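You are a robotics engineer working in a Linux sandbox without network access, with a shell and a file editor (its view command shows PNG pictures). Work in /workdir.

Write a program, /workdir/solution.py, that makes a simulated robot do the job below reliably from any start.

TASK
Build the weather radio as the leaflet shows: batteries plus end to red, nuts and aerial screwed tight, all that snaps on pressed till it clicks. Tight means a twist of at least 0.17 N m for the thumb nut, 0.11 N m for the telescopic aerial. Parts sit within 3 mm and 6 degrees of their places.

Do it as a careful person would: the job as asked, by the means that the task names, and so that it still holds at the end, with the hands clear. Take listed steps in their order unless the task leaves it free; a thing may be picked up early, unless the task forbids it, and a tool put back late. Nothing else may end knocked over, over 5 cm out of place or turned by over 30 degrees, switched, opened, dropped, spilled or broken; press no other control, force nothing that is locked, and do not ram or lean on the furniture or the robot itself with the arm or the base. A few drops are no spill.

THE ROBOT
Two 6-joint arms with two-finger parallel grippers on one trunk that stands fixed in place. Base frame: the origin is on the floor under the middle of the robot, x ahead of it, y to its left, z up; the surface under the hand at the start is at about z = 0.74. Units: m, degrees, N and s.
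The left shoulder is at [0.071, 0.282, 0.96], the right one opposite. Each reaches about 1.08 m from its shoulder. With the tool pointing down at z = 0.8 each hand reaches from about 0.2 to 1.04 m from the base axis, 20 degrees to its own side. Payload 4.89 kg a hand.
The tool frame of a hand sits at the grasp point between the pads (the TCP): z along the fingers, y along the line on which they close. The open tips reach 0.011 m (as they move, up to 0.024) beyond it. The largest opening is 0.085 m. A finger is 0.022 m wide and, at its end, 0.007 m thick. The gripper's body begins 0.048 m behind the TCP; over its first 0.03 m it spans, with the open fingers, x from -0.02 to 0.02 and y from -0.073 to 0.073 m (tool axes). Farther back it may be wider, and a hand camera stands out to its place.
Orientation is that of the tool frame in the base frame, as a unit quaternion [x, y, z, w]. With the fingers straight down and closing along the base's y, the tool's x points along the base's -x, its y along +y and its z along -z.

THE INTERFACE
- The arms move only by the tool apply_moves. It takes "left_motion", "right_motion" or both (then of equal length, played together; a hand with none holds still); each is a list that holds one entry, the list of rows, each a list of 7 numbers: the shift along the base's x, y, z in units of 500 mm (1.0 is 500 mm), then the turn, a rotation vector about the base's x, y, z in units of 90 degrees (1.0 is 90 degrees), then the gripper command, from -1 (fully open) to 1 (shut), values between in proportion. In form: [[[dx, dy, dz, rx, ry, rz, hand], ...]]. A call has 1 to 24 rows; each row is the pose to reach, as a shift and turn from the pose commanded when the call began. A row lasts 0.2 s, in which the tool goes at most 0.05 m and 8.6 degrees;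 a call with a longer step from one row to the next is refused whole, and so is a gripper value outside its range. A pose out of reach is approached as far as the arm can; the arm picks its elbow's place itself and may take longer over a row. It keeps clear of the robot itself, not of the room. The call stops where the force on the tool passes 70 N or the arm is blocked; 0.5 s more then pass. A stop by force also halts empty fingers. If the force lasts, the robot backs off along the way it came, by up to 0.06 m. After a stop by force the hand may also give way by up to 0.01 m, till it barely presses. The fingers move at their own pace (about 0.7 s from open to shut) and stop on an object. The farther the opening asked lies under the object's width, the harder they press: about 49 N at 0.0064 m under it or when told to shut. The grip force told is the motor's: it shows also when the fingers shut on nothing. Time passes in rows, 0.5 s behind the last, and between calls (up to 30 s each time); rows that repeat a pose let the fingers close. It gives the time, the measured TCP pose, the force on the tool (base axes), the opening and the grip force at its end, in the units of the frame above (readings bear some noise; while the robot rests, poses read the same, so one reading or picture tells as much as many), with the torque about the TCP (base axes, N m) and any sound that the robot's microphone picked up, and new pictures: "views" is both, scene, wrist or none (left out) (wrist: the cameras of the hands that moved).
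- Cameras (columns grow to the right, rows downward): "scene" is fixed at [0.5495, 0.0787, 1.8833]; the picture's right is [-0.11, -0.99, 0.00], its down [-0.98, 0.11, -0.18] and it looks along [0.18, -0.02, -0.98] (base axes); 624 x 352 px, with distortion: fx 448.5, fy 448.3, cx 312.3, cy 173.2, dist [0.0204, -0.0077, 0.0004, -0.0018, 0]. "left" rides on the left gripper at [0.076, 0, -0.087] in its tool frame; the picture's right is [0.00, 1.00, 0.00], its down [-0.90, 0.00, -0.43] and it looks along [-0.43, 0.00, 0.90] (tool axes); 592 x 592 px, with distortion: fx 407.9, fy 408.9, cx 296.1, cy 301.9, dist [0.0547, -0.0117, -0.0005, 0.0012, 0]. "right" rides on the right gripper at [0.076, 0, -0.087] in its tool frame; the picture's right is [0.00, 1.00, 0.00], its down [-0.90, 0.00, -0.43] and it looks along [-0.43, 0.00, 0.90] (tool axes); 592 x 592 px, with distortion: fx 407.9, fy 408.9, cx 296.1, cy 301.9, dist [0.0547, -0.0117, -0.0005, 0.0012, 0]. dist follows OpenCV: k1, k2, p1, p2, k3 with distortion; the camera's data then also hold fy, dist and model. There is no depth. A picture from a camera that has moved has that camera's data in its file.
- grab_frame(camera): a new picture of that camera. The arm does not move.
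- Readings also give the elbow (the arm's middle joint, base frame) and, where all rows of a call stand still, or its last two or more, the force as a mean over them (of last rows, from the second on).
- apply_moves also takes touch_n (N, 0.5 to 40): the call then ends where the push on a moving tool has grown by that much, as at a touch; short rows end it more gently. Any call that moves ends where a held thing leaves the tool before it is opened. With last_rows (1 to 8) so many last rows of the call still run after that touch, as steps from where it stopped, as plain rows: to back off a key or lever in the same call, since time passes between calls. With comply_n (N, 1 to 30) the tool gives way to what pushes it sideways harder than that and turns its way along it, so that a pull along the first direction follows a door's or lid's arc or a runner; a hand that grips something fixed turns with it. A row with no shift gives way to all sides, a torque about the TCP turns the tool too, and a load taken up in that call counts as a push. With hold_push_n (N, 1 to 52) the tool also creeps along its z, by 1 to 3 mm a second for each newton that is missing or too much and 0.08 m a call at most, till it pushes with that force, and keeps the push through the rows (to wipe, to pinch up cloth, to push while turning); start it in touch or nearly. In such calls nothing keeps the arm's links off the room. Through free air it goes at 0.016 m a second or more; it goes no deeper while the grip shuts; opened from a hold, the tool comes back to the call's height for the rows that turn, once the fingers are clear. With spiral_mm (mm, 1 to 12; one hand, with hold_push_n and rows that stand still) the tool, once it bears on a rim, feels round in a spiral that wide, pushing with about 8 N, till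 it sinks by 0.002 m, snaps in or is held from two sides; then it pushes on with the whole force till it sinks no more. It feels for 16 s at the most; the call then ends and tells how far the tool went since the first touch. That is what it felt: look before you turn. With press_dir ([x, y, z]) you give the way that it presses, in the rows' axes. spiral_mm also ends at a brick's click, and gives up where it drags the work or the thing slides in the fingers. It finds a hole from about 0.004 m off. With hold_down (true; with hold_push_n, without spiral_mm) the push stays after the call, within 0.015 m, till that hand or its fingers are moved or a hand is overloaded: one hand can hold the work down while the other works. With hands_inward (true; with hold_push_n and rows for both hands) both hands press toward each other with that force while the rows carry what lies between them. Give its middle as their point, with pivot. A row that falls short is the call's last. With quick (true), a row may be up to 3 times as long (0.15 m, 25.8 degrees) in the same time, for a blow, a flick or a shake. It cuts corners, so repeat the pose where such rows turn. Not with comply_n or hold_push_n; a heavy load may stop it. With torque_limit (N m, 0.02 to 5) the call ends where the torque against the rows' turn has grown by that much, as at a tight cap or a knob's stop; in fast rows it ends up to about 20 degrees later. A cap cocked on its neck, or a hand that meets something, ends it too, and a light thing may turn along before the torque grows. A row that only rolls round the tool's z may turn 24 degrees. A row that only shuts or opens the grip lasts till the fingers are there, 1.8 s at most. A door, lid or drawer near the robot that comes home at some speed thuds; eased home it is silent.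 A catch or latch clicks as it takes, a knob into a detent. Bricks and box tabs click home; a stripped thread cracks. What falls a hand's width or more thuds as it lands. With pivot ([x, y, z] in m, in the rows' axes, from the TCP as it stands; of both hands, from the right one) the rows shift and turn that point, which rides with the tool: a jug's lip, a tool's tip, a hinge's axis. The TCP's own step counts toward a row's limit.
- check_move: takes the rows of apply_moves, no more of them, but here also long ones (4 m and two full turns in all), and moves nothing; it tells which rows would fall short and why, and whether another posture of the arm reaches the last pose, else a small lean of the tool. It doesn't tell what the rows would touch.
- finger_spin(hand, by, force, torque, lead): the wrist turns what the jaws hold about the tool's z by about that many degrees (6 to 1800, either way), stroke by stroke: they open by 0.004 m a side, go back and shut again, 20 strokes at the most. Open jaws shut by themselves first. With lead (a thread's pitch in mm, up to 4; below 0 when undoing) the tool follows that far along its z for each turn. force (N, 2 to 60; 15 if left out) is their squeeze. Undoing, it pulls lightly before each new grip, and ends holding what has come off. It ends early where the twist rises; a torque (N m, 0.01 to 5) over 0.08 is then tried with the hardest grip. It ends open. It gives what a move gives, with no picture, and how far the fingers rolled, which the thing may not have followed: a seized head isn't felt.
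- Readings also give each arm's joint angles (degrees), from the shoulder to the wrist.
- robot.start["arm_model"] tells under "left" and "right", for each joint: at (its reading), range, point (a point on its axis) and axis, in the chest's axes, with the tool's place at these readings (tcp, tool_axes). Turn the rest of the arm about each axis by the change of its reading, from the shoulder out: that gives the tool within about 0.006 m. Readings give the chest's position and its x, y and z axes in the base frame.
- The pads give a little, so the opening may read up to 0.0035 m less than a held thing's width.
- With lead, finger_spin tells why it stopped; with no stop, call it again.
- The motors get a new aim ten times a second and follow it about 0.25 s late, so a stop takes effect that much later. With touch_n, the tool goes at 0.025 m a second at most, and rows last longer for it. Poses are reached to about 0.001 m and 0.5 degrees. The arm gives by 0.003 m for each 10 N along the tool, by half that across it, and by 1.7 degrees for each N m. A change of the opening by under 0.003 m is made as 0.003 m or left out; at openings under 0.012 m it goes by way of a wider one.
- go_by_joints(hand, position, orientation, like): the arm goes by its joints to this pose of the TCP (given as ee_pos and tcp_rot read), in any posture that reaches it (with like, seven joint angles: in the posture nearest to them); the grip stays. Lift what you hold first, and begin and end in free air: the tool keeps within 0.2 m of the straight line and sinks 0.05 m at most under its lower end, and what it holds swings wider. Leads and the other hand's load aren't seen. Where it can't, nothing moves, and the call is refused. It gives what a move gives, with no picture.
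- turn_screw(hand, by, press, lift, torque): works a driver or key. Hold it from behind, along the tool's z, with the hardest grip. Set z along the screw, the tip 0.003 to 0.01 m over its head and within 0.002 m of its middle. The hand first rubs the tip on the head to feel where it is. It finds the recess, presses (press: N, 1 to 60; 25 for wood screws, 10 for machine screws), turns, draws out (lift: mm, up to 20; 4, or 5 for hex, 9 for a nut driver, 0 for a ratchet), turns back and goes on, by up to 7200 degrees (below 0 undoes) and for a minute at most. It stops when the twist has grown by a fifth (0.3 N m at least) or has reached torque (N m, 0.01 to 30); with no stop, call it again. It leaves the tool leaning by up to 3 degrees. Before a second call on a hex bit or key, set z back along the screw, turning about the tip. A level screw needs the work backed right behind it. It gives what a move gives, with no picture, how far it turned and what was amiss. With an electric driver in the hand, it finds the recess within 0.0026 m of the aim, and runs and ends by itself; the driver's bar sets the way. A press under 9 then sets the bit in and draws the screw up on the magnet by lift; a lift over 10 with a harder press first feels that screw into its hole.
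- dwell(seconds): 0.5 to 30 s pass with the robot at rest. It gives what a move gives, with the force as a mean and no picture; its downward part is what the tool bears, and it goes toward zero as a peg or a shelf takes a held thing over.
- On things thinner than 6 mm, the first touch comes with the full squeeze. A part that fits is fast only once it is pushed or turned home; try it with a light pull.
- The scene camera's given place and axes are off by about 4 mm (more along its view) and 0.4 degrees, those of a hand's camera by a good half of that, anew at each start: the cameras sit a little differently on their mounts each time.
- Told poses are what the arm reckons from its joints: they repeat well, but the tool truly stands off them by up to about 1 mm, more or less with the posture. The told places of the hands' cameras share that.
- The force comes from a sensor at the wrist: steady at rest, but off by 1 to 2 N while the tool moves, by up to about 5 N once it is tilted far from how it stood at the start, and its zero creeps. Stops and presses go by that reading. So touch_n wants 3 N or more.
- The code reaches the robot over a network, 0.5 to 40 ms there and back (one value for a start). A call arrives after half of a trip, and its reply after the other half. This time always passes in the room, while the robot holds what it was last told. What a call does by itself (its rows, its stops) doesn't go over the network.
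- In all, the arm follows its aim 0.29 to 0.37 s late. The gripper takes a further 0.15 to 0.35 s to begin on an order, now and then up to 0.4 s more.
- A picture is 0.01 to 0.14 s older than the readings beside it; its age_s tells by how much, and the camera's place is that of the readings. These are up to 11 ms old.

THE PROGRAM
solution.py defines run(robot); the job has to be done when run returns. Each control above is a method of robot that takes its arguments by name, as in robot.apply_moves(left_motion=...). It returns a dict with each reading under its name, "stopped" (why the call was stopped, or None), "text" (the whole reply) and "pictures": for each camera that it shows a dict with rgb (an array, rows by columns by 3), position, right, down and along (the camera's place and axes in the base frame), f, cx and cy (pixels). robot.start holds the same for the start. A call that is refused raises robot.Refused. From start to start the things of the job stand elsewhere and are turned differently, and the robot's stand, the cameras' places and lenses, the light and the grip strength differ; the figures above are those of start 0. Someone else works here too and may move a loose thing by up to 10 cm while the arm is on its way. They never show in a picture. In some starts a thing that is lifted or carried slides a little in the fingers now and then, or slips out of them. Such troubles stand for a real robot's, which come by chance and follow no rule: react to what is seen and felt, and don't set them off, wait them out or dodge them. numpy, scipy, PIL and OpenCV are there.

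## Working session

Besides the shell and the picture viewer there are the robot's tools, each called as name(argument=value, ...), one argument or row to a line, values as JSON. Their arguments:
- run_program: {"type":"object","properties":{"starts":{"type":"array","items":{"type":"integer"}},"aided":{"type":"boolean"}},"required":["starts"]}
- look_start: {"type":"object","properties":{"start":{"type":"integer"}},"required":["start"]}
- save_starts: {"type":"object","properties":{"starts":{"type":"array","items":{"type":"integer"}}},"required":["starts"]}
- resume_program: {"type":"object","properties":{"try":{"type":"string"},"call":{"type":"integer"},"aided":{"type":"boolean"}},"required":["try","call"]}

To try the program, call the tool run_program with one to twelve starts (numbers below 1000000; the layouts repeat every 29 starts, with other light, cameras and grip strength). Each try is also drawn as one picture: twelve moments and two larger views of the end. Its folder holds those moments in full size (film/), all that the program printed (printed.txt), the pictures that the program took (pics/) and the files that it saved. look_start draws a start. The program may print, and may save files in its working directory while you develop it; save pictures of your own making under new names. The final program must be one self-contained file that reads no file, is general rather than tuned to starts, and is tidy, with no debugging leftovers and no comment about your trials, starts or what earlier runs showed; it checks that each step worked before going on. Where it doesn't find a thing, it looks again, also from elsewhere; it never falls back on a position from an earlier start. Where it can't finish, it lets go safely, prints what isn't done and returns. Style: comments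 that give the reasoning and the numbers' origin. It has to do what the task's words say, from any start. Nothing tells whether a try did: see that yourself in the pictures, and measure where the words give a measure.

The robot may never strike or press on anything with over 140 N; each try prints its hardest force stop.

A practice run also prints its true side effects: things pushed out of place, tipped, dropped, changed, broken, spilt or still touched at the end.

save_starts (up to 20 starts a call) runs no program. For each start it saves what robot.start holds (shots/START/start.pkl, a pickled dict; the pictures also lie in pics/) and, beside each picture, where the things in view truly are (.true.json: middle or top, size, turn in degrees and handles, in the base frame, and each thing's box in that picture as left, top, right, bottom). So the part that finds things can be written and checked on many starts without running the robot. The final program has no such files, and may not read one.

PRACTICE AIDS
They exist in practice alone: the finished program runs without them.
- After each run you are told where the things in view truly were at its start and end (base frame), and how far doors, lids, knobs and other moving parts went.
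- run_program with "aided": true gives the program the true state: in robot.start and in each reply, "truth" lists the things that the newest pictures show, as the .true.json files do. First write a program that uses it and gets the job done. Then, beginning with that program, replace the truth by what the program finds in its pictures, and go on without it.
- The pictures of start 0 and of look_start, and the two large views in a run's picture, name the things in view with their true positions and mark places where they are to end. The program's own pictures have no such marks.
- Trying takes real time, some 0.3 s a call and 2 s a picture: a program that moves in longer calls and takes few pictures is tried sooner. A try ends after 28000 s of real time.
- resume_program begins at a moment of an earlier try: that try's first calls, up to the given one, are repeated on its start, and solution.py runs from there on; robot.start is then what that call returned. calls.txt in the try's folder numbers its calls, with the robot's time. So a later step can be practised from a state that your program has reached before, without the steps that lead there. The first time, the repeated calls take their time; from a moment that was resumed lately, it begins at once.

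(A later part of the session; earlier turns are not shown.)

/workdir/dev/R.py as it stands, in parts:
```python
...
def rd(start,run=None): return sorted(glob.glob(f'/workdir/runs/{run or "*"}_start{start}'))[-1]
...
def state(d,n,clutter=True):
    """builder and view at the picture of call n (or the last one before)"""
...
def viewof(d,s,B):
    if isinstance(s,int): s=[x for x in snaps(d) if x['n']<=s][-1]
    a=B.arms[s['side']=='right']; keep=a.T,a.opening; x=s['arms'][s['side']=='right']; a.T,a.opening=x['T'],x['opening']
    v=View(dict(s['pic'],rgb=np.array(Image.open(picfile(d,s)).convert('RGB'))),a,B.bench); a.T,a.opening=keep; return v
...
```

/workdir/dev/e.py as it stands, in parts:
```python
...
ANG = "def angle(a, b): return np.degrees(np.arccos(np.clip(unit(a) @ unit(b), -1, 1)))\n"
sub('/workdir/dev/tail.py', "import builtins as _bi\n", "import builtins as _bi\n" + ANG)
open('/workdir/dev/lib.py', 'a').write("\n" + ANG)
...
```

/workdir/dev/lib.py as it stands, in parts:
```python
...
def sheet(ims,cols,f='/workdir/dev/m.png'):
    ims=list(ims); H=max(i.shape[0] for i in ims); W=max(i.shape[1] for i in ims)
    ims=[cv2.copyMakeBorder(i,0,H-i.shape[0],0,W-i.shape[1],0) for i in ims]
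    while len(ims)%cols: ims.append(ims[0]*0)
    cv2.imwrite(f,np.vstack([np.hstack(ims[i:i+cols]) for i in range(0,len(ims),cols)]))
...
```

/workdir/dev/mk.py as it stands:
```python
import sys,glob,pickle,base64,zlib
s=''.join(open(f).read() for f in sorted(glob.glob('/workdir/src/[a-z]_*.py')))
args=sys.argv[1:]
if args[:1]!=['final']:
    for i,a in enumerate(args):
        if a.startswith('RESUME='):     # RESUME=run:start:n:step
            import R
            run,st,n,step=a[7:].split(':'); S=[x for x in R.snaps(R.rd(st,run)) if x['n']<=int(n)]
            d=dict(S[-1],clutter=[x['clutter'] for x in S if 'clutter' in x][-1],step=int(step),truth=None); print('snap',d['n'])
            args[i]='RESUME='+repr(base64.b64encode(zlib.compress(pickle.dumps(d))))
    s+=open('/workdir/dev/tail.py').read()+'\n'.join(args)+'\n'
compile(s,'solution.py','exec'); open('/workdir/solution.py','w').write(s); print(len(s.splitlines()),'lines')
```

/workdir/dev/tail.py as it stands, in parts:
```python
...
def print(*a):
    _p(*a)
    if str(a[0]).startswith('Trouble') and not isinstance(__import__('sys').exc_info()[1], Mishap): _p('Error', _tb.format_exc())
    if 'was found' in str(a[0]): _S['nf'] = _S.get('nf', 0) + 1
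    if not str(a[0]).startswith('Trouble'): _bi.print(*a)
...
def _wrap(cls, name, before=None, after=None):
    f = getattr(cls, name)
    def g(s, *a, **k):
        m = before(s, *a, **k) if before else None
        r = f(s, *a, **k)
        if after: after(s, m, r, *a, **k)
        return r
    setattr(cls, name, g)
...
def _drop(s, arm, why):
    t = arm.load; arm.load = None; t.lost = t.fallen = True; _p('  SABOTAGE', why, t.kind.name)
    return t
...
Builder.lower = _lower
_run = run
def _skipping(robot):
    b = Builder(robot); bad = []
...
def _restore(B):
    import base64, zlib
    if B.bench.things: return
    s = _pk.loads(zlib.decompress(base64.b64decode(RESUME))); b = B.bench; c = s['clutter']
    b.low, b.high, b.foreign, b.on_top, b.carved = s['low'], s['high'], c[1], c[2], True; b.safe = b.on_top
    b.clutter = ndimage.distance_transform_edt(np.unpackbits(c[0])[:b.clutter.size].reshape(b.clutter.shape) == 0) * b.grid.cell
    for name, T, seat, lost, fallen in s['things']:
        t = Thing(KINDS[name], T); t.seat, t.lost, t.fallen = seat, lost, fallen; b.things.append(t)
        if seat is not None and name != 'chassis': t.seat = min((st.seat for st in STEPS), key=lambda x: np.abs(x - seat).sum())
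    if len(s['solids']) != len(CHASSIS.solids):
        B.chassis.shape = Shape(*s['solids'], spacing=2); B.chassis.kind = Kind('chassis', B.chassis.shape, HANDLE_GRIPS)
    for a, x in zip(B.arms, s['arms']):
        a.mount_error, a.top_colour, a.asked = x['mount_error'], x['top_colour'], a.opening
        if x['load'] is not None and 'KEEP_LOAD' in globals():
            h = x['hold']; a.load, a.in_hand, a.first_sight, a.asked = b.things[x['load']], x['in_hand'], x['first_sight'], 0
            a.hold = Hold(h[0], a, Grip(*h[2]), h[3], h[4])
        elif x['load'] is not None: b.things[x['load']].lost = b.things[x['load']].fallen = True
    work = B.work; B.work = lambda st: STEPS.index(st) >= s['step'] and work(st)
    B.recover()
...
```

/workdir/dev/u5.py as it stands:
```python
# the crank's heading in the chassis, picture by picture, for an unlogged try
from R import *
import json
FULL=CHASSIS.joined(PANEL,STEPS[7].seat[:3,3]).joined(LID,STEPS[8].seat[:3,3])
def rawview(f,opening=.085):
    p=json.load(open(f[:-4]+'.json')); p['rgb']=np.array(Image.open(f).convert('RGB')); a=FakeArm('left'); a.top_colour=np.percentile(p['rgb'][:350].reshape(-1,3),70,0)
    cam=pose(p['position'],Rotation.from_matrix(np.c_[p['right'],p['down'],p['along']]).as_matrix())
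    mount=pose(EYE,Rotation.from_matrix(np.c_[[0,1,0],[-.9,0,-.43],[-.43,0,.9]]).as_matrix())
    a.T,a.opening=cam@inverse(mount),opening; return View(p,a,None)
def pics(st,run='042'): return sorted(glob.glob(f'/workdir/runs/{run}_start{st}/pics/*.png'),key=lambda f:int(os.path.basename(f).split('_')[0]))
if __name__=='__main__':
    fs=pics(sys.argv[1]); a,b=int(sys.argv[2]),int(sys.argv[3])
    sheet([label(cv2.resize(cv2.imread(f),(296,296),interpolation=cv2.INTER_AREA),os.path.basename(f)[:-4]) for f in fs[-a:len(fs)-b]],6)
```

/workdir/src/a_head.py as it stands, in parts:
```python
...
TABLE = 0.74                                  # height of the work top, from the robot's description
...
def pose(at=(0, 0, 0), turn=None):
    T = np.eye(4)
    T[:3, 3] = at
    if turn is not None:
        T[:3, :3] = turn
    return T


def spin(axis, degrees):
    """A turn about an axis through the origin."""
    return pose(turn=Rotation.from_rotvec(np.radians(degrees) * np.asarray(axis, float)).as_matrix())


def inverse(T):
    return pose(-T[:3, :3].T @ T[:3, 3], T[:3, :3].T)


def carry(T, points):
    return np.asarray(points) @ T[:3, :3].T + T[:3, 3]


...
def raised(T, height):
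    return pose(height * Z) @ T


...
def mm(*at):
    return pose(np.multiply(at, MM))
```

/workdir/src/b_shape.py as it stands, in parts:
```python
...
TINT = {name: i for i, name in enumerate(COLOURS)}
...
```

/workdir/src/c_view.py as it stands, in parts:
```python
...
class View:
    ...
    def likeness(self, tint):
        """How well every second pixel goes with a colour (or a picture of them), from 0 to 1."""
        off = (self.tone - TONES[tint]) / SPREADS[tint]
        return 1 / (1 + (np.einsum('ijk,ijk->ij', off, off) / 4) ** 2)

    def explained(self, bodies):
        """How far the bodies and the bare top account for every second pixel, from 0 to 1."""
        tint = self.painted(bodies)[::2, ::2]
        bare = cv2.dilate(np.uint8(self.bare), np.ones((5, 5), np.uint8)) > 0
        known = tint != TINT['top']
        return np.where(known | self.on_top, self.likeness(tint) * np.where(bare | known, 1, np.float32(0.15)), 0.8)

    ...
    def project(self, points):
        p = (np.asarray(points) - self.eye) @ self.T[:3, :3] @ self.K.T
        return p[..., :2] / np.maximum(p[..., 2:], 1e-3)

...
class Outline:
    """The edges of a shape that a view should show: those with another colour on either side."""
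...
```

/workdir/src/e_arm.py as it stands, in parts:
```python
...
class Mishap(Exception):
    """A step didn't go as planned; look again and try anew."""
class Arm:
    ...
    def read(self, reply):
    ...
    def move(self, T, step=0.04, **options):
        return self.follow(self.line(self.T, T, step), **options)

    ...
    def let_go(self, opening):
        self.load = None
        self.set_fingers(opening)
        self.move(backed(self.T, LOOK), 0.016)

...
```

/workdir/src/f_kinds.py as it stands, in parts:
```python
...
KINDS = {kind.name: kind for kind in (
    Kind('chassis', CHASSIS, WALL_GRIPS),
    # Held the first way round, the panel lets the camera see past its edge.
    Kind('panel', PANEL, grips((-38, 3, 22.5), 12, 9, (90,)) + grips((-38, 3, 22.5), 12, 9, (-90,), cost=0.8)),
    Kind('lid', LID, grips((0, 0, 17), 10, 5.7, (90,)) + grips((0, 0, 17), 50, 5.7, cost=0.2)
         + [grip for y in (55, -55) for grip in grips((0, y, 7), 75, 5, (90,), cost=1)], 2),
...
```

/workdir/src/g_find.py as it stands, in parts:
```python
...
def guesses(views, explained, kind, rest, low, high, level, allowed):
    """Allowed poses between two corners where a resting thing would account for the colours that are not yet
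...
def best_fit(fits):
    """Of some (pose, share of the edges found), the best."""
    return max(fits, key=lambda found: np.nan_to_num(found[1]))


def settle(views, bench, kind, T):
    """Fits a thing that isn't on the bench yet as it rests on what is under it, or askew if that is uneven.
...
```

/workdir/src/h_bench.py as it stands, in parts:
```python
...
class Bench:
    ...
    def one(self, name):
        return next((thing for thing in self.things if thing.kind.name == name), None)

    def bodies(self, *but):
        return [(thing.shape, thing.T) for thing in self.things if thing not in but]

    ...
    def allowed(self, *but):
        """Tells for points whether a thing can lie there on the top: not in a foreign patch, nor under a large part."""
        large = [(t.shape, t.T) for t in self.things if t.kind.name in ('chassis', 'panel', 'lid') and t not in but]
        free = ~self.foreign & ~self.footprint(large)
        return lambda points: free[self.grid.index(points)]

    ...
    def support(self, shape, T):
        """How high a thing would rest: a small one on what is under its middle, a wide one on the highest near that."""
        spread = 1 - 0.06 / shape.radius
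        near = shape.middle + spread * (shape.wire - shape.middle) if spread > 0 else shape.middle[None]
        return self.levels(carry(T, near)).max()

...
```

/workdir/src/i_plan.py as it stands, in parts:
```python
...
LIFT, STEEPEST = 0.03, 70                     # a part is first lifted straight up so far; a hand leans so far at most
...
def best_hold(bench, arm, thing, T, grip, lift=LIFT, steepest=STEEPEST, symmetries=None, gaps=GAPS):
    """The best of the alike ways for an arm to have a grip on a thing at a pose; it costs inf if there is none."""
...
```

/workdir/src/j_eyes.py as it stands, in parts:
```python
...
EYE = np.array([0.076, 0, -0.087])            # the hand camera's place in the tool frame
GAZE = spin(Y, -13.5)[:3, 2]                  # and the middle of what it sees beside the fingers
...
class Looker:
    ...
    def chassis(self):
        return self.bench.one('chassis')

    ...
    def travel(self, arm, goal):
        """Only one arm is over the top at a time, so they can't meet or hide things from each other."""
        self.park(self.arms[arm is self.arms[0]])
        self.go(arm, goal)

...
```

```bash
cd /workdir/runs; grep "Trouble\|DRAG\|ALIGN\|FREE\|Error\|examined\|inspect crank" 045_start5011/dev.txt | cut -c1-200; grep -A5 DRAG 045_start5011/dev.txt | grep "apply_\|eased" | cut -c1-140 | head -30
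```

```text
[4] Trouble: the battery touches down too early.
[22]   examined battery 0.71 [0.74 -0.509 0.753] up [-1.0 -0.0 -0.0]  TRUE-me [2.0 -1.0 0.0] yaw -180.0 tilt 4 z [0.739, 0.766]
[22]  DRAG battery r lean 0 w 0 open 0 cost 0.0 at [0.74 -0.509 0.791] [15.0 0.0 0.0] from [0.74 -0.509 0.753]  TRUE-me [2.0 -1.0 0.0] yaw -180.0 tilt 4 z [0.739, 0.766]
[40]   examined battery 0.69 [0.754 -0.511 0.753] up [-1.0 0.0 -0.0]  TRUE-me [2.0 -0.0 0.0] yaw -180.0 tilt 11 z [0.738, 0.768]
[40]  DRAG battery r lean 0 w 0 open 0 cost 0.0 at [0.754 -0.511 0.791] [15.0 0.0 0.0] from [0.754 -0.511 0.753]  TRUE-me [2.0 -0.0 0.0] yaw -180.0 tilt 11 z [0.738, 0.768]
[58]   examined battery 0.65 [0.768 -0.51 0.753] up [-1.0 0.0 0.0]  TRUE-me [2.0 -1.0 0.0] yaw -180.0 tilt 11 z [0.738, 0.768]
[67] Trouble: the battery slipped out of the fingers.
[79]   examined battery 0.60 [0.754 -0.51 0.765] up [-0.0 -0.0 -1.0]  TRUE-me [1.0 -1.0 0.0] yaw -83.0 tilt 90 z [0.74, 0.79]
[163]  DRAG thumb nut r lean 0 w 0 open 0 cost 0.0 at [0.657 -0.11 0.781] [15.0 0.0 0.0] from [0.657 -0.11 0.748] 
[182]   examined thumb nut 0.86 [0.663 -0.111 0.748] up [-0.0 -0.0 1.0]  TRUE-me [1.0 -0.0 0.0] yaw -107.0 tilt 0 z [0.74, 0.756]
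[182]  DRAG thumb nut r lean 0 w 0 open 0 cost 0.0 at [0.663 -0.111 0.781] [15.0 0.0 0.0] from [0.663 -0.111 0.748]  TRUE-me [1.0 -0.0 0.0] yaw -107.0 tilt 0 z [0.74, 0.756]
[201]   examined thumb nut 0.85 [0.673 -0.11 0.748] up [-0.0 -0.0 1.0]  TRUE-me [1.0 -1.0 0.0] yaw -107.0 tilt 0 z [0.74, 0.756]
[394]   inspect crank share 0.91 [-0.5 -0.3 -0.1][-0.6 -1.6 -1.6]  TRUE-me [1.0 -1.0 1.0] yaw -93.0 tilt 0 z [0.789, 0.817]
[397]  ALIGN off [-0.0 0.0 -1.7]  TRUE-me [1.0 -1.0 1.0] yaw -93.0 tilt 0 z [0.789, 0.817] chassis -90.9
[408]  DRAG bulb r lean 0 w 0 open 0 cost 0.0 at [0.845 -0.484 0.779] [15.0 0.0 0.0] from [0.845 -0.484 0.747] 
[427]   examined bulb 0.68 [0.858 -0.481 0.747] up [-1.0 -0.0 0.0]  TRUE-me [0.0 -1.0 0.0] yaw -47.0 tilt 90 z [0.737, 0.756]
[427]  DRAG bulb r lean 0 w 0 open 0 cost 0.0 at [0.858 -0.481 0.779] [15.0 0.0 0.0] from [0.858 -0.481 0.747]  TRUE-me [0.0 -1.0 0.0] yaw -47.0 tilt 90 z [0.737, 0.756]
[446]   examined bulb 0.63 [0.867 -0.475 0.747] up [-1.0 -0.0 0.0]  TRUE-me [0.0 -0.0 0.0] yaw -47.0 tilt 90 z [0.737, 0.756]
[478]  DRAG cap l lean 0 w 0 open 0 cost 0.0 at [0.66 0.099 0.791] [15.0 0.0 0.0] from [0.66 0.099 0.753]  TRUE-me [1.0 -0.0 0.0] yaw 145.0 tilt 0 z [0.74, 0.766]
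[497]   examined cap 0.81 [0.675 0.098 0.753] up [-0.0 0.0 1.0]  TRUE-me [-0.0 -0.0 0.0] yaw 145.0 tilt 0 z [0.74, 0.766]
[497]  DRAG cap l lean 0 w 0 open 0 cost 0.0 at [0.675 0.098 0.791] [15.0 0.0 0.0] from [0.675 0.098 0.753]  TRUE-me [-0.0 -0.0 0.0] yaw 145.0 tilt 0 z [0.74, 0.766]
[515]   examined cap 0.81 [0.689 0.099 0.753] up [-0.0 -0.0 1.0]  TRUE-me [1.0 0.0 0.0] yaw 145.0 tilt 0 z [0.74, 0.766]
[25]     r apply_ {'touch_': 4} at [740.6 -509.2 788.7] F [-0.7 0.2 0.6] tz -0.02 w 0.0 | touch
[26]     r apply_ {'hold_p': 5} at [740.6 -509.2 788.7] F [-1.5 0.4 4.3] tz -0.02 w 0.0 | 
[28]   eased z 789.5 F [-0.3 -0.1 -0.3]
[43]     r apply_ {'touch_': 4} at [754.8 -510.6 788.8] F [-0.6 0.0 1.4] tz 0.02 w 0.0 | touch
[44]     r apply_ {'hold_p': 5} at [754.8 -510.7 788.7] F [-1.2 0.4 4.4] tz 0.03 w 0.0 | 
[46]   eased z 789.1 F [-0.2 -0.2 -0.2]
[166]     r apply_ {'touch_': 4} at [656.8 -109.5 779.7] F [0.0 0.5 0.5] tz 0.01 w 0.0 | touch
[167]     r apply_ {'hold_p': 5} at [656.8 -109.5 779.6] F [-1.7 0.0 4.5] tz 0.01 w 0.0 | 
[168]     r apply_ {'touch_': 10} at [662.8 -110.3 779.6] F [0.1 -0.5 1.8] tz 0.01 w 0.0 | touch
[170]   eased z 779.6 F [0.0 -0.2 0.6]
[185]     r apply_ {'touch_': 4} at [662.4 -110.6 779.4] F [-0.5 0.6 0.4] tz 0.0 w 0.0 | touch
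[186]     r apply_ {'hold_p': 5} at [662.4 -110.6 779.2] F [-2.7 -0.6 6.4] tz 0.0 w 0.0 | 
[187]     r apply_ {'touch_': 10} at [674.1 -110.3 779.4] F [1.2 0.1 4.5] tz 0.0 w 0.0 | touch
[189]   eased z 779.5 F [0.6 0.2 -0.3]
[412]     r apply_ {'touch_': 4} at [845.0 -484.4 777.1] F [-0.4 0.7 0.1] tz 0.04 w 0.0 | touch
[413]     r apply_ {'hold_p': 5} at [845.4 -484.9 776.9] F [-0.9 -0.5 5.4] tz 0.04 w 0.0 | 
[415]   eased z 776.9 F [-1.1 0.1 0.2]
[430]     r apply_ {'touch_': 4} at [857.8 -480.9 776.9] F [-1.1 0.4 0.8] tz 0.03 w 0.0 | touch
[431]     r apply_ {'hold_p': 5} at [857.7 -480.8 776.9] F [-1.7 0.2 4.1] tz 0.03 w 0.0 | 
[434]   eased z 777.0 F [-0.6 -0.4 0.3]
[482]     l apply_ {'touch_': 4} at [659.9 99.8 789.9] F [-0.2 1.0 1.7] tz 0.04 w 0.0 | touch
[483]     l apply_ {'hold_p': 5} at [659.9 99.8 789.9] F [-1.2 1.4 5.6] tz 0.04 w 0.0 | 
[485]   eased z 789.7 F [-0.2 0.1 -0.3]
[500]     l apply_ {'touch_': 4} at [674.4 98.2 789.6] F [0.0 0.9 1.6] tz 0.04 w 0.0 | touch
[501]     l apply_ {'hold_p': 5} at [674.5 98.2 789.6] F [-0.6 1.3 5.1] tz 0.03 w 0.0 | 
[503]   eased z 789.8 F [-0.1 0.2 0.6]
```

```bash
cd /workdir/runs; sed -n '/STEP 14/,/STEP 15/p' 045_start5011/dev.txt | cut -c1-180 | tail -26
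```

```text
[379]   gripped 21.9 F [-0.9 0.6 0.0]
[380]   sight share 0.77 [-0.4 -0.4 0.0][0.0 0.0 -0.0]  TRUE-me [1.0 1.0 1.0] yaw 121.0 tilt 0 z [0.74, 0.768]
[381]  insert crank r lean 0 w 22 open 44 cost 0.0 at [0.832 -0.065 0.817]
[384]   sight share 0.73 [0.1 -2.2 -2.0][0.0 -1.6 -1.1]  TRUE-me [2.0 -1.0 1.0] yaw -85.0 tilt 1 z [0.833, 0.863]
[384]   SLID [0.1 -2.3 -2.0][0.0 -1.6 -1.1]  TRUE-me [-1.0 -1.0 -1.0] yaw -85.0 tilt 1 z [0.833, 0.863]
[384]   refit chassis 1 share 0.71 [-1.4 0.8 0.0][0.0 0.0 -0.2] 
[387]     r apply_ {'touch_': 4} at [828.2 -63.9 826.1] F [-0.7 0.1 0.6] tz 0.02 w 0.0216 | touch
[388]     r apply_ {'hold_p': 6} at [828.4 -63.8 826.1] F [-1.9 -0.1 5.2] tz 0.02 w 0.0216 | 
[389]     r apply_ {'hold_p': 8, 'spiral': 3} at [831.0 -64.7 816.3] F [-0.9 1.1 1.1] tz 0.02 w 0.0216 | went: [0.003, -0.0008, -0.0097]; stopped in row 6 (right hand): it sank and
[390]     r apply_ {'hold_p': 6} at [831.1 -64.7 816.2] F [-1.6 0.4 5.8] tz 0.02 w 0.0216 | 
[391]   eased z 816.3 F [0.1 0.3 1.0]
[391]   lowered True [0.8 2.7 2.1][-0.3 0.3 -0.1] F [-0.6 0.8 0.7] []
[394]   refit chassis 1 share 0.77 [0.0 -0.3 0.0][0.0 0.0 -0.1] 
[394]   inspect crank share 0.91 [-0.5 -0.3 -0.1][-0.6 -1.6 -1.6]  TRUE-me [1.0 -1.0 1.0] yaw -93.0 tilt 0 z [0.789, 0.817]
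[394]  approach crank r lean 0 w 22 open 44 cost 0.0 at [0.83 -0.065 0.817]
[396]   refit chassis 1 share 0.69 [-0.1 0.4 0.0][0.0 0.0 0.1] 
[397]  ALIGN off [-0.0 0.0 -1.7]  TRUE-me [1.0 -1.0 1.0] yaw -93.0 tilt 0 z [0.789, 0.817] chassis -90.9
[397]  approach crank r lean 0 w 0 open 0 cost 0.0 at [0.83 -0.065 0.838]
[399]   refit chassis 1 share 0.58 [1.2 -0.7 -0.0][0.0 0.0 0.1] 
[401]     r apply_ {'touch_': 4} at [831.7 -65.2 829.9] F [-1.4 0.6 0.7] tz 0.05 w 0.0 | touch
[401]   top high -0.6 z 829.9
[402]     r apply_ {'hold_p': 15} at [832.0 -65.1 829.6] F [-4.3 -0.4 14.1] tz 0.05 w 0.0 | 
[403]     r apply_ {'hold_p': 25} at [832.2 -65.1 829.4] F [-4.1 0.0 24.7] tz 0.05 w 0.0 | 
[404]     r apply_ {'hold_p': 35} at [832.2 -65.3 828.2] F [-8.3 -2.6 34.2] tz 0.04 w 0.0 | heard: snap
[407]   eased z 828.5 F [0.0 -0.5 0.9]
[408] STEP 15 bulb cpu 37 t 1542
```

```bash
cd /workdir/dev; python - <<'E'
p='/workdir/dev/tail.py'; s=open(p).read()
s=s.replace("_run = run\n",'''def _corner(s, t, st, hold):
    # drops a part into a corner of the radio on purpose, from as low as the fingers allow
    if CORNERS.get(t.kind.name):
        x, y, z, h = CORNERS[t.kind.name].pop(0); arm = hold.arm
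        for up in range(0, 60, 2):
            H = best_hold(s.bench, arm, t, s.chassis.T @ mm(x, y, z + up) @ spin(Z, h) @ t.kind.rests[0], arm.hold.grip)
            if H.cost < np.inf: break
        else: return
        s.travel(arm, raised(H.tool, LIFT)); arm.move(H.tool, 0.006, touch_n=6); _drop(s, arm, f'corner from {up}'); arm.let_go(H.opening)
        raise Mishap(f'the {t.kind.name} was dropped on purpose')
CORNERS = {}
_wrap(Builder, 'insert', _corner)
_run = run
''')
open(p,'w').write(s)
E
sed -n '/STEP 14/,/STEP 15/p' ../runs/043_start5010/dev.txt | grep "take\|refit crank\|insert" | cut -c1-100
```

```text
[526]  take crank l lean 42 w 44 open 66 cost 1.1 at [0.686 0.421 0.766]
[529]   refit crank 1 share 0.89 [0.0 -0.4 -0.0][-0.0 -0.0 2.7] 
[531]   refit crank 2 share 0.88 [0.3 0.1 -0.0][-0.0 -0.0 -0.1] 
[543]  take crank l lean 0 w 22 open 44 cost 0.0 at [0.712 0.382 0.768]
[545]   refit crank 1 share 0.82 [0.4 0.4 -0.0][-0.0 0.0 1.0] 
[547]   refit crank 2 share 0.80 [0.1 -0.1 -0.0][-0.0 0.0 -0.0] 
[551]  insert crank l lean 0 w 22 open 44 cost 0.0 at [0.858 0.104 0.817]
```

```bash
cd /workdir/dev; python - <<'E'
p='/workdir/dev/tail.py'; s=open(p).read()
s=s.replace("    work = B.work;","""    if 'LOST' in globals(): t = b.one(LOST[0]); t.T = pose(np.array(LOST[1:]) - t.middle) @ t.T; t.lost = t.fallen = B.radio_in_doubt = True
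    work = B.work;""")
open(p,'w').write(s)
E
n=$(grep "STEP 15" ../runs/043_start5010/dev.txt | head -1 | sed 's/\].*//; s/\[//'); python mk.py RESUME=043:5010:$((n+4)):15 "LOST=('bulb',.8,.16,.84)"
```

```text
snap 580
2311 lines
```

resume_program(
  try="042_start5010",
  call=733,
  aided=true,
)

```text
start 5010: the program ran to its end; ended at 2521 s after 165 calls; force stops 0; side effects: none; picture: runs/046_start5010/film.png
truly, at the start (base frame, m): radio chassis middle [0.868, 0.085, 0.769], turned -89.0 degrees; loudspeaker middle [0.815, -0.344, 0.756], turned 58.0 degrees; dynamo middle [0.697, -0.288, 0.766], turned -17.0 degrees; tuner board middle [0.74, 0.196, 0.76], turned 84.0 degrees; radio panel middle [0.929, 0.411, 0.754], turned -154.0 degrees; ferrite rod middle [0.657, 0.089, 0.748], turned -112.0 degrees; radio battery middle [0.794, -0.116, 0.753], turned -86.0 degrees; radio battery middle [1.011, -0.021, 0.753], turned 19.0 degrees; radio battery middle [0.796, -0.227, 0.753], turned -143.0 degrees; battery lid middle [1.099, -0.213, 0.752], turned -113.0 degrees; thumb nut middle [0.727, 0.34, 0.748], turned -65.0 degrees; thumb nut middle [0.711, 0.062, 0.748], turned -16.0 degrees; telescopic aerial middle [0.692, -0.212, 0.815], turned -95.0 degrees; small knob middle [1.028, 0.182, 0.749], turned -151.0 degrees; small knob middle [0.983, 0.078, 0.749], turned 22.0 degrees; tuning knob middle [0.707, 0.003, 0.749], turned -6.0 degrees
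truly, at the end (base frame, m): radio chassis middle [0.822, 0.123, 0.769], turned -88.0 degrees; radio panel middle [0.82, 0.162, 0.796], turned -88.0 degrees; battery lid middle [0.826, 0.022, 0.789], turned -87.0 degrees; thumb nut middle [0.806, 0.245, 0.794], turned -74.0 degrees; thumb nut middle [0.811, 0.078, 0.794], turned -48.0 degrees; telescopic aerial middle [0.692, -0.212, 0.815], turned -95.0 degrees; small knob middle [0.773, 0.216, 0.796], turned -89.0 degrees; small knob middle [0.774, 0.173, 0.796], turned 38.0 degrees; tuning knob middle [0.775, 0.123, 0.796], turned -61.0 degrees; winding crank middle [0.86, 0.094, 0.802], turned -87.0 degrees; alert lamp middle [0.819, 0.178, 0.793], turned -64.0 degrees; lamp dome middle [0.667, 0.185, 0.753], turned 105.0 degrees; check valve middle [0.73, -0.575, 0.751], turned -90.0 degrees
Not done: bulb, cap, aerial
```

```bash
cd /workdir/runs; sed -n '1,/STEP 16/p' 046_start5010/dev.txt | cut -c1-170 | head -60; cd ../dev;  python mk.py RESUME=043:5010:545:14 "CRANK_OFF=[8]" STOP_AT=15
```

```text
[0] RECOVER
[0] RELOCATE
[4]   refit chassis 2 share 0.74 [0.5 -0.1 -0.0][0.0 0.0 0.2] 
[4] SEARCH bulb
[8]   refit cap 2 share 0.82 [0.1 -0.5 -0.0][-0.0 0.0 0.0] 
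[8]   find bulb 0.23 [0.78 0.254 0.788][-1.0 -0.01 0.08]
[14]   examined bulb 0.41 [0.79 0.255 0.784] up [-1.0 0.01 0.08] 
[14]   find bulb 0.26 [0.753 0.253 0.787][-1.0 -0.01 -0.04]
[21]   examined bulb 0.37 [0.753 0.254 0.784] up [-0.99 -0.01 0.12] 
[21]   find bulb 0.17 [0.754 0.214 0.802][0.0 -0.0 1.0]
[28]   examined bulb 0.34 [0.754 0.213 0.802] up [0.0 -0.0 1.0] 
[33]   find bulb 0.11 [0.913 -0.561 0.747][-1.0 0.0 0.0]
[37]   find bulb 0.12 [0.918 -0.501 0.747][-1.0 0.0 0.0]
[42]   refit cap 2 share 0.91 [-0.1 0.1 -0.0][0.0 0.0 -0.0] 
[42]   find bulb 0.22 [0.75 0.105 0.793][-1.0 -0.0 -0.0]
[46]   refit cap 2 share 0.89 [0.0 -0.1 -0.0][-0.0 -0.0 0.0] 
[46]   refit bulb 2 share 0.54 [-10.2 -0.2 0.6][13.3 0.7 173.7] 
[46]   refit bulb 2 share 0.37 [0.8 -10.0 0.0][-0.1 -0.0 1.1] 
[46]   refit bulb 2 share 0.40 [-7.0 -7.7 0.0][0.0 0.0 -0.0] 
[46]   find bulb 0.18 [0.751 0.254 0.788][-1.0 -0.02 0.02]
[50]   find bulb 0.10 [1.051 0.097 0.756][-0.0 0.0 1.0]
[54]   find bulb 0.21 [0.89 0.249 0.787][-1.0 0.0 0.05]
[58]   find bulb 0.06 [0.854 0.546 0.747][-1.0 -0.0 -0.0]
[63]   refit aerial 2 share 0.62 [-0.2 -0.3 -0.0][0.0 0.0 -0.0]  TRUE-me [-0.0 0.0 0.0] yaw -95.0 tilt 0 z [0.748, 0.882]
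[63]   find bulb 0.16 [0.867 -0.233 0.751][-1.0 0.0 0.0]
[68]   find bulb 0.05 [0.757 0.561 0.756][0.0 0.0 1.0]
[73]   find bulb 0.12 [0.867 -0.092 0.747][-1.0 -0.0 -0.07]
[77]   refit aerial 2 share 0.85 [-0.2 -0.3 0.0][-0.0 -0.0 0.0]  TRUE-me [0.0 1.0 0.0] yaw -95.0 tilt 0 z [0.748, 0.882]
[77]   find bulb 0.12 [0.853 -0.238 0.757][0.31 0.17 0.94]
[81]   find bulb 0.11 [0.787 -0.485 0.747][-1.0 -0.0 -0.0]
[85]   find bulb 0.08 [0.722 -0.583 0.747][-1.0 -0.0 -0.0]
[89]   find bulb 0.12 [0.753 -0.645 0.756][0.0 0.0 1.0]
[89] STEP 15 bulb cpu 40 t 2107
[89] FREE bulb
[94]   refit bulb 2 share 0.48 [2.1 -0.3 0.0][-0.1 0.0 -1.5] 
[94] Trouble: no hand can bring the bulb to its place.
[94] RECOVER
[94] STEP 15 bulb cpu 56 t 2138
[94] FREE bulb
[98]   refit bulb 2 share 0.44 [0.3 0.3 0.0][0.1 -0.0 1.2] 
[98] Trouble: no hand can bring the bulb to its place.
[98] RECOVER
[98] STEP 15 bulb cpu 70 t 2164
[98] FREE bulb
[102]   refit bulb 2 share 0.46 [8.3 -0.3 -0.6][-13.6 -0.1 -177.8] 
[102] Trouble: no hand can bring the bulb to its place.
[102] RECOVER
[102] STEP 15 bulb cpu 85 t 2190
[102] FREE bulb
[102]  DRAG bulb l lean 0 w 0 open 0 cost 0.7 at [0.785 0.26 0.817] [-52.0 -30.0 0.0] from [0.791 0.255 0.784] 
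[105]     l apply_ {'touch_': 4} at [785.3 260.1 809.9] F [-1.1 -0.5 1.0] tz -0.01 w 0.0 | touch
[106]     l apply_ {'hold_p': 5} at [785.2 260.1 809.9] F [-1.9 -0.1 4.6] tz -0.01 w 0.0 | 
[107]     l apply_ {'touch_': 10} at [766.3 249.4 810.1] F [-0.9 -1.1 3.5] tz 0.01 w 0.0 | touch
[109]   eased z 811.0 F [0.8 -0.2 -0.4]
[111] SEARCH bulb
[115]   refit cap 2 share 0.86 [-0.1 0.2 -0.0][-0.0 -0.0 0.0] 
[115]   find bulb 0.25 [0.88 0.259 0.786][-0.99 0.03 -0.13]
[121]   examined bulb 0.46 [0.883 0.258 0.781] up [-0.92 0.27 -0.28] 
[121]   find bulb 0.21 [0.78 0.255 0.786][-1.0 -0.01 0.06]
[128]   examined bulb 0.67 [0.792 0.253 0.779] up [-0.89 -0.43 -0.16] 
snap 545
2312 lines
```

resume_program(
  try="043_start5010",
  call=545,
  aided=true,
)

```text
start 5010: the program ran to its end; ended at 1410 s after 72 calls; force stops 0; side effects: none; picture: runs/047_start5010/film.png
truly, at the start (base frame, m): radio chassis middle [0.868, 0.085, 0.769], turned -89.0 degrees; loudspeaker middle [0.815, -0.344, 0.756], turned 58.0 degrees; dynamo middle [0.697, -0.288, 0.766], turned -17.0 degrees; tuner board middle [0.74, 0.196, 0.76], turned 84.0 degrees; radio panel middle [0.929, 0.411, 0.754], turned -154.0 degrees; ferrite rod middle [0.657, 0.089, 0.748], turned -112.0 degrees; radio battery middle [0.794, -0.116, 0.753], turned -86.0 degrees; radio battery middle [1.011, -0.021, 0.753], turned 19.0 degrees; radio battery middle [0.796, -0.227, 0.753], turned -143.0 degrees; battery lid middle [1.099, -0.213, 0.752], turned -113.0 degrees; thumb nut middle [0.727, 0.34, 0.748], turned -65.0 degrees; thumb nut middle [0.711, 0.062, 0.748], turned -16.0 degrees; telescopic aerial middle [0.692, -0.212, 0.815], turned -95.0 degrees; small knob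 middle [1.028, 0.182, 0.749], turned -151.0 degrees; small knob middle [0.983, 0.078, 0.749], turned 22.0 degrees; tuning knob middle [0.707, 0.003, 0.749], turned -6.0 degrees
truly, at the end (base frame, m): radio chassis middle [0.822, 0.123, 0.769], turned -88.0 degrees; radio panel middle [0.82, 0.162, 0.796], turned -88.0 degrees; battery lid middle [0.826, 0.022, 0.789], turned -88.0 degrees; thumb nut middle [0.806, 0.245, 0.794], turned -75.0 degrees; thumb nut middle [0.81, 0.078, 0.794], turned -52.0 degrees; telescopic aerial middle [0.692, -0.212, 0.815], turned -95.0 degrees; small knob middle [0.773, 0.216, 0.796], turned -87.0 degrees; small knob middle [0.774, 0.173, 0.796], turned 38.0 degrees; tuning knob middle [0.775, 0.123, 0.796], turned -63.0 degrees; winding crank middle [0.859, 0.093, 0.802], turned -88.0 degrees; alert lamp middle [0.793, 0.309, 0.747], turned -90.0 degrees; lamp dome middle [0.667, 0.185, 0.753], turned 105.0 degrees; check valve middle [0.73, -0.575, 0.751], turned -90.0 degrees
The radio is built.
```

```bash
cd /workdir/runs; cut -c1-170 047_start5010/dev.txt | tail -32
```

```text
[33]   examined crank 0.67 [0.862 0.094 0.799] up [0.0 0.0 1.0] 
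[33] STEP 14 crank cpu 15 t 1340
[33]  take crank l lean 0 w 22 open 44 cost 0.2 at [0.858 0.104 0.814]
[35]   refit crank 1 share 0.89 [-0.0 1.2 0.0][-0.0 -0.0 0.7] 
[37]   refit crank 2 share 0.89 [0.1 -0.6 2.2][-0.6 -0.2 0.1] 
[39]   gripped 22.0 F [-0.2 -0.9 1.5]
[40]   sight share 0.84 [-0.1 0.1 -0.0][-0.0 -0.0 0.0] 
[41]  insert crank l lean 0 w 22 open 44 cost 0.0 at [0.858 0.105 0.817]
[43]   sight share 0.77 [0.9 -1.9 -2.3][0.0 -2.7 -1.0] 
[43]   SLID [0.9 -1.9 -2.3][0.0 -2.7 -1.0] 
[43]   refit chassis 1 share 0.79 [0.7 -0.1 -0.0][-0.0 -0.0 -0.0] 
[46]     l apply_ {'touch_': 4} at [857.1 106.5 815.6] F [-0.1 -0.9 2.5] tz 0.03 w 0.022 | touch
[47]     l apply_ {'hold_p': 6} at [857.2 106.3 815.5] F [-0.5 -0.5 7.0] tz 0.01 w 0.022 | 
[48]   eased z 816.0 F [1.8 -0.4 1.7]
[48]   lowered True [-0.3 -0.0 1.7][-0.0 -0.1 -0.1] F [1.2 -0.9 1.9] []
[51]   refit chassis 1 share 0.76 [0.0 -0.2 -0.0][0.0 -0.0 -0.0] 
[51]   inspect crank share 0.93 [-0.7 1.1 0.1][-0.3 -0.8 10.9] 
[51]  approach crank l lean 0 w 22 open 44 cost 0.0 at [0.859 0.104 0.817]
[53]   refit chassis 1 share 0.71 [-0.4 0.5 0.0][-0.0 0.0 0.0] 
[54]  ALIGN off [-0.0 0.0 11.0]  chassis -87.9
[59]  approach crank l lean 0 w 22 open 44 cost 0.0 at [0.858 0.105 0.817]
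[61]   refit chassis 1 share 0.73 [0.2 -0.1 0.0][-0.0 0.0 0.0] 
[62]  ALIGN off [-0.0 -0.0 -0.4]  chassis -87.9
[62]  approach crank l lean 0 w 0 open 0 cost 0.0 at [0.859 0.105 0.838]
[64]   refit chassis 1 share 0.74 [-0.8 -0.8 -0.0][0.0 -0.0 0.1] 
[66]     l apply_ {'touch_': 4} at [857.3 104.3 830.2] F [0.3 -0.7 1.8] tz 0.0 w 0.0 | touch
[66]   top high -0.3 z 830.2
[67]     l apply_ {'hold_p': 15} at [857.8 104.1 829.9] F [-2.3 0.1 14.5] tz 0.0 w 0.0 | 
[68]     l apply_ {'hold_p': 25} at [858.2 104.0 829.1] F [-5.5 1.3 25.1] tz 0.0 w 0.0 | heard: snap
[70]   eased z 829.3 F [0.3 -0.2 1.6]
[72] The radio is built.
[72] END cpu 20
```

```bash
cd /workdir/dev; cut -c1-150 ../runs/047_start5010/dev.txt | sed -n '6,24p'; sed -n '/^def stencils/,/^FLAT/p' ../src/g_find.py; sed -n 1,26p ../src/b_shape.py; sed -n 6,13p ../src/c_view.py; sed -n '/^class Outline/,/def slopes/p' ../src/c_view.py; python - <<'E'
from u5 import *
MOUNT=pose(EYE,Rotation.from_matrix(np.c_[[0,1,0],[-.9,0,-.43],[-.43,0,.9]]).as_matrix())
for n in (790,792):
    v=rawview(f'/workdir/runs/042_start5010/pics/{n}_left.png'); print('aimed at',np.round(carry(v.told@inverse(MOUNT),EYE+.29*GAZE),3))
E
```

```text
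[6]   gripped 22.0 F [-0.1 -0.4 1.2]
[7]   sight share 0.77 [-0.1 0.6 0.0][0.0 0.0 -0.0] 
[8]  insert crank l lean 0 w 22 open 44 cost 0.0 at [0.858 0.104 0.817]
[11]   sight share 0.73 [-0.0 -0.2 -0.3][0.2 0.8 -0.2] 
[11]   refit chassis 1 share 0.76 [-0.2 0.5 0.0][-0.0 0.0 -0.1] 
[14]     l apply_ {'touch_': 4} at [858.5 103.8 817.1] F [0.1 -0.4 2.4] tz -0.01 w 0.0216 | touch
[15]     l apply_ {'hold_p': 6} at [858.5 104.3 816.4] F [-0.1 0.0 5.3] tz -0.01 w 0.0216 | 
[17]   eased z 817.6 F [0.2 -0.2 0.4]
[17]   lowered True [0.3 0.3 0.9][-0.2 0.1 -0.3] F [0.0 -0.6 0.4] []
[20]   refit chassis 1 share 0.81 [-0.1 -0.3 0.0][-0.0 0.0 0.0] 
[20]   inspect crank share 0.89 [-0.3 3.2 0.2][-0.4 -0.3 16.0] 
[20]  approach crank l lean 0 w 22 open 44 cost 0.0 at [0.858 0.104 0.817]
[22]   refit chassis 1 share 0.76 [0.1 0.3 0.0][-0.0 0.0 -0.0] 
[23]  ALIGN off [-0.0 0.0 16.1]  chassis -87.9
[23] Trouble: the crank is not in its place.
[23] RECOVER
[23] SEARCH crank
[27]   find crank 0.58 [0.862 0.094 0.799][0.0 0.0 1.0]
[33]   examined crank 0.67 [0.862 0.094 0.799] up [0.0 0.0 1.0] 
def stencils(shape, rest, cell):
    """A resting shape seen from straight above: (colour, height, mask) for each colour that shows low down,
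    and the mask of a band around it."""
    gap = 0.003 + 0.08 * shape.radius                     # large things have wide shadows
    half = int((shape.radius + gap + 0.008) / cell)
    grid = Grid([-half * cell] * 2, [(half + 0.5) * cell] * 2, cell)
    eye = 30 * Z
    depth, solid = shape.cast(carry(inverse(rest), eye), unit(grid.points(0).reshape(-1, 3) - eye) @ rest[:3, :3])
    tint = np.where(depth < np.inf, shape.tint[solid], -1).reshape(grid.size)
    height = carry(rest, shape.centre)[solid, 2].reshape(grid.size)
    masks = [(t, np.median(height[tint == t]), tint == t) for t in np.unique(tint) if t > TINT['top']]
    outside = cv2.distanceTransform(np.uint8(tint < 0), cv2.DIST_L2, 3) * cell
    return ([m for m in masks if m[2].sum() > 0.035 * (tint >= 0).sum() and m[1] < 0.06],
            (outside > gap) & (outside < gap + 0.007))


def guesses(views, explained, kind, rest, low, high, level, allowed):
    """Allowed poses between two corners where a resting thing would account for the colours that are not yet
    explained, with nothing strange around it: (merit, pose) each."""
    grid = Grid(low, high, max(0.002, kind.shape.radius / 30))
    masks, band = stencils(kind.shape, rest, grid.cell)
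    layers = []
    for tint, z, mask in masks:
        seen = sum(view.flattened(1, grid, level + z) for view in views)
        like = sum(view.flattened(view.likeness(tint) * (1 - 0.8 * known), grid, level + z)
                   for view, known in zip(views, explained))
        layers.append(((like + 0.03) / (seen + 0.2), np.float32(mask) / mask.sum(), 1 / len(masks)))
    # The thing's own flanks hide part of the band, so each cell of it counts as the best view shows it.
    z = level + min(0.02, carry(rest, kind.shape.middle)[2])
    clear = np.max([view.flattened(known, grid, z) for view, known in zip(views, explained)], 0)
    clear[sum(view.flattened(1, grid, z) for view in views) < 0.5] = 0.6
    layers.append((clear, np.float32(band) / band.sum(), 0.5))
    found, points, middle = [], grid.points(level), (len(band) - 1) / 2
    headings = kind.headings(rest, np.clip(0.5 / kind.shape.radius, 5, 15))
    for half in np.array_split(headings, 1 + (headings[-1] > 180)):         # ends can look much alike
        merits = np.ones((len(half), *clear.shape), np.float32)
        for merit, heading in zip(merits, half):
            M = cv2.getRotationMatrix2D((middle, middle), -float(heading), 1)
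            for like, mask, power in layers:
                merit *= np.maximum(cv2.filter2D(like, -1, cv2.warpAffine(mask, M, mask.shape)), 1e-4) ** power
        best = merits.max(0) * allowed(points)
        for _ in range(7):
            row, column = map(int, np.unravel_index(best.argmax(), best.shape))
            heading = half[merits[:, row, column].argmax()]
            found.append((best[row, column] ** (2 / 3), pose(points[row, column]) @ spin(Z, heading) @ rest))
            cv2.circle(best, (column, row), int(max(0.015, 0.4 * kind.shape.radius) / grid.cell), 0, -1)
    return found


FLAT = np.array([0.01, 0.01, 1e-4, 1e-4, 1e-4, 0.2])          # leeway of a thing that rests on something level

# ---------------------------------------------------------------------------------------------
# Shapes: unions of boxes and upright cylinders, given in mm
# ---------------------------------------------------------------------------------------------

# A tone is the log of brightness, of red over green and of yellow over blue, each relative to the work
# top beside it; that takes out the light and the camera's cast. Listed: the usual tone and its spread.
TONE = np.float32([[1 / 3, 1 / 3, 1 / 3], [1, -1, 0], [0.5, 0.5, -1]])
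COLOURS = {
    'top': (-0.03, 0.01, 0.01, 0.25, 0.06, 0.08), 'hole': (-0.7, 0, 0, 0.5, 0.3, 0.3),
    'black': (-1.05, -0.04, -0.12, 0.35, 0.12, 0.2), 'grey': (0.04, -0.05, -0.14, 0.15, 0.04, 0.06),
    'steel': (-0.12, -0.04, -0.11, 0.5, 0.07, 0.1), 'white': (0.25, -0.03, -0.1, 0.2, 0.05, 0.08),
    'cream': (0.18, -0.03, -0.06, 0.12, 0.04, 0.05), 'wood': (-0.12, 0.2, 0.42, 0.25, 0.07, 0.12),
    'orange': (-0.55, 0.68, 0.75, 0.45, 0.17, 0.27), 'red': (-0.9, 1.2, 0.7, 0.45, 0.28, 0.25),
    'yellow': (-0.35, 0.18, 1.05, 0.35, 0.12, 0.35), 'brass': (-0.5, 0.18, 0.95, 0.55, 0.12, 0.35),
    'copper': (-0.75, 0.55, 0.98, 0.5, 0.17, 0.35), 'green': (-0.9, -0.48, -0.05, 0.35, 0.22, 0.12),
    'teal': (-0.42, -0.62, -0.47, 0.35, 0.17, 0.14), 'blue': (-0.55, -0.34, -0.6, 0.35, 0.15, 0.2),
    'purple': (-0.45, 0.15, -0.48, 0.5, 0.15, 0.22), 'glass': (0.25, -0.04, -0.08, 0.14, 0.04, 0.06),
    'chrome': (-0.3, -0.03, -0.08, 0.7, 0.08, 0.12),
}
TINT = {name: i for i, name in enumerate(COLOURS)}
TONES, SPREADS = np.hsplit(np.float32(list(COLOURS.values())), 2)
PALETTE = np.exp(TONES @ np.linalg.inv(TONE).T)[:, None].repeat(2, 1)
PALETTE[TINT['chrome']] *= [[0.65], [1.9]]    # a mirror may be dark or bright; other colours have one shade


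# Edges are sought in brightness and two colour differences. Brightness counts less, as shadows change it.
CONTRAST = np.array([[0.2, 0.2, 0.2], [1.0, -1.0, 0.0], [0.4, 0.4, -0.8]])
GRAIN = 0.012                                 # a picture's grain makes steps up to this


def tones(rgb):
    return cv2.transform(cv2.log(rgb + 8), TONE)          # the 8 keeps the grain of dark pixels in bounds

class Outline:
    """The edges of a shape that a view should show: those with another colour on either side."""

    def __init__(self, view, shape, T, others=(), most=500):
        self.view = view
        points, along, solid = shape.edges(carry(inverse(T), view.eye))
        bodies = [(shape, T), *others]
        index = np.flatnonzero(view.shows(view.project(carry(T, points))))
        index = index[::len(index) // (8 * most) + 1]
        offset = carry(T, points[index]) - view.eye
        index = index[cast(bodies, view.eye, unit(offset))[0] > np.linalg.norm(offset, axis=1) - 0.4 * MM]
        pixel = view.project(carry(T, points[index]))
        normal = unit(view.project(carry(T, points[index] + 1e-4 * along[index])) - pixel)[:, ::-1] * (1, -1)
        ahead, behind = (cast(bodies, view.eye, view.rays(pixel + side * normal))[2] for side in (1.2, -1.2))
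        own = shape.tint[solid[index]]
        keep = np.flatnonzero((ahead != behind) & ((ahead == own) | (behind == own)))
        keep = keep[np.linspace(0, len(keep) - 1, min(len(keep), most)).astype(int)]
        self.index, self.points, self.normal = index[keep], points[index[keep]], normal[keep]
        self.steps = (PALETTE[ahead[keep]] - PALETTE[behind[keep]]) @ CONTRAST.T

    def match(self, T, reach):
        """Seeks each edge up to reach pixels aside: offsets in pixels and weights (0: not found)."""
        if not len(self.points):
            return np.zeros(0), np.zeros(0)
        s = np.arange(-reach - 2.0, reach + 3)
        line = self.view.project(carry(T, self.points))[:, None] + s[:, None] * self.normal[:, None]
        colour = self.view.sample(line) @ CONTRAST.T
        change = colour[:, 2:] - colour[:, :-2]
        n, rises = np.arange(len(line)), unit(self.steps) @ change.transpose(0, 2, 1)
        shade = rises.max(2).argmax(1)
        rise, step = rises[n, shade], self.steps[n, shade]
        # A change of another hue than expected is some other edge, and a nearer edge is the likelier one.
        likeness = np.maximum(rise, 0) / (np.linalg.norm(change, axis=2) + 1e-6)
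        peak = (rise[:, 1:-1] >= rise[:, :-2]) & (rise[:, 1:-1] >= rise[:, 2:])
        merit = (rise * likeness ** 2)[:, 1:-1] * peak * (1 - 0.5 * (s[2:-2] / reach) ** 2)
        k = merit.argmax(1)
        a, b, c = rise[n, k], rise[n, k + 1], rise[n, k + 2]
        offset = s[k + 2] + np.clip(0.5 * (a - c) / np.minimum(a - 2 * b + c, -1e-6), -0.5, 0.5)
        # A blurred edge makes about a third of its step within the 2 pixels compared.
        strength = merit[n, k] / (0.25 * np.linalg.norm(step, axis=1))
        weight = np.clip(strength, 0, 1) * np.clip(merit[n, k] / 0.05, 0, 1)
        found = (strength > 0.25) & (merit[n, k] > GRAIN)
        return offset, weight * found * self.view.shows(line[:, [0, -1]]).all(1)

    def slopes(self, T, about):
aimed at [0.791 0.253 0.783]
aimed at [0.791 0.254 0.783]
```

```bash
cd /workdir/dev; cat > v1.py <<'E'
from R import *
d=rd(5010,'046'); B,_=state(d,8); b=B.bench; views=[viewof(d,n,B) for n in (6,8)]; kind=KINDS['bulb']
ims=[]
for v in views:
    ex=v.explained(b.bodies()); c=np.int32(v.project(np.array([.819,.178,.793]))/2)
    crop=lambda im:cv2.resize(np.uint8(np.clip(im,0,255))[c[1]-70:c[1]+70,c[0]-70:c[0]+70],None,fx=3,fy=3,interpolation=cv2.INTER_NEAREST)
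    g=lambda x:np.dstack([x*255]*3)
    ims+=[crop(v.rgb[::2,::2,::-1]),crop(g(ex)),crop(g(v.likeness(TINT['glass'])*(1-.8*ex))),crop(g(v.likeness(TINT['chrome'])*(1-.8*ex)))]
sheet(ims,4)
at=np.array([.8,.16,.84]); ex=[v.explained(b.bodies()) for v in views]
for rest in kind.rests:
  for m,T in guesses(views,ex,kind,rest,at-.16,at+.16,TABLE+.046,b.allowed(*b.things)):
    T2,s=settle(views,b,kind,T); print(round(m,2),round(s,2),np.round(carry(T,kind.shape.middle),3),np.round(carry(T2,kind.shape.middle),3),round(b.support(kind.shape,T),3))
T,s=best_fit(settle(views,b,kind,pose((.819,.178,.79))@spin(Z,h)@kind.rests[0]) for h in range(0,360,30)); print('true',s,carry(T,kind.shape.middle),[len(Outline(v,kind.shape,T,b.bodies()).points) for v in views])
E
python v1.py
```

```text
0.59 0.39 [0.776 0.252 0.793] [0.78  0.254 0.788] 0.786
0.54 0.28 [0.8   0.222 0.793] [0.803 0.225 0.793] 0.786
0.53 0.15 [0.766 0.236 0.793] [0.763 0.228 0.795] 0.786
0.53 0.18 [0.858 0.248 0.793] [0.861 0.247 0.793] 0.786
0.52 0.28 [0.758 0.252 0.793] [0.753 0.252 0.793] 0.786
0.51 0.19 [0.766 0.196 0.793] [0.766 0.198 0.793] 0.786
0.51 0.33 [0.79  0.212 0.793] [0.793 0.216 0.793] 0.786
0.58 0.41 [0.776 0.252 0.793] [0.78  0.254 0.788] 0.786
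0.57 0.23 [0.76  0.25  0.793] [0.756 0.252 0.793] 0.786
0.55 0.24 [0.81  0.226 0.793] [0.811 0.225 0.793] 0.786
0.53 0.21 [0.796 0.224 0.793] [0.793 0.225 0.793] 0.786
0.52 0.15 [0.764 0.232 0.793] [0.762 0.232 0.793] 0.786
0.52 0.24 [0.768 0.198 0.793] [0.763 0.198 0.793] 0.786
0.52 0.11 [0.858 0.24  0.793] [0.857 0.24  0.793] 0.786
0.49 0.15 [0.754 0.238 0.802] [0.755 0.234 0.802] 0.786
0.48 0.08 [0.776 0.244 0.802] [0.777 0.242 0.802] 0.786
0.47 0.11 [0.85  0.242 0.802] [0.847 0.245 0.802] 0.786
0.46 0.36 [0.756 0.224 0.802] [0.755 0.219 0.802] 0.786
0.43 0.16 [0.802 0.214 0.802] [0.802 0.217 0.802] 0.786
0.41 0.21 [0.768 0.232 0.802] [0.763 0.229 0.804] 0.786
0.4 0.27 [0.79  0.248 0.802] [0.788 0.25  0.802] 0.786
true 0.6748631635514194 [0.81960503 0.17763978 0.79280097] [135, 134]
```

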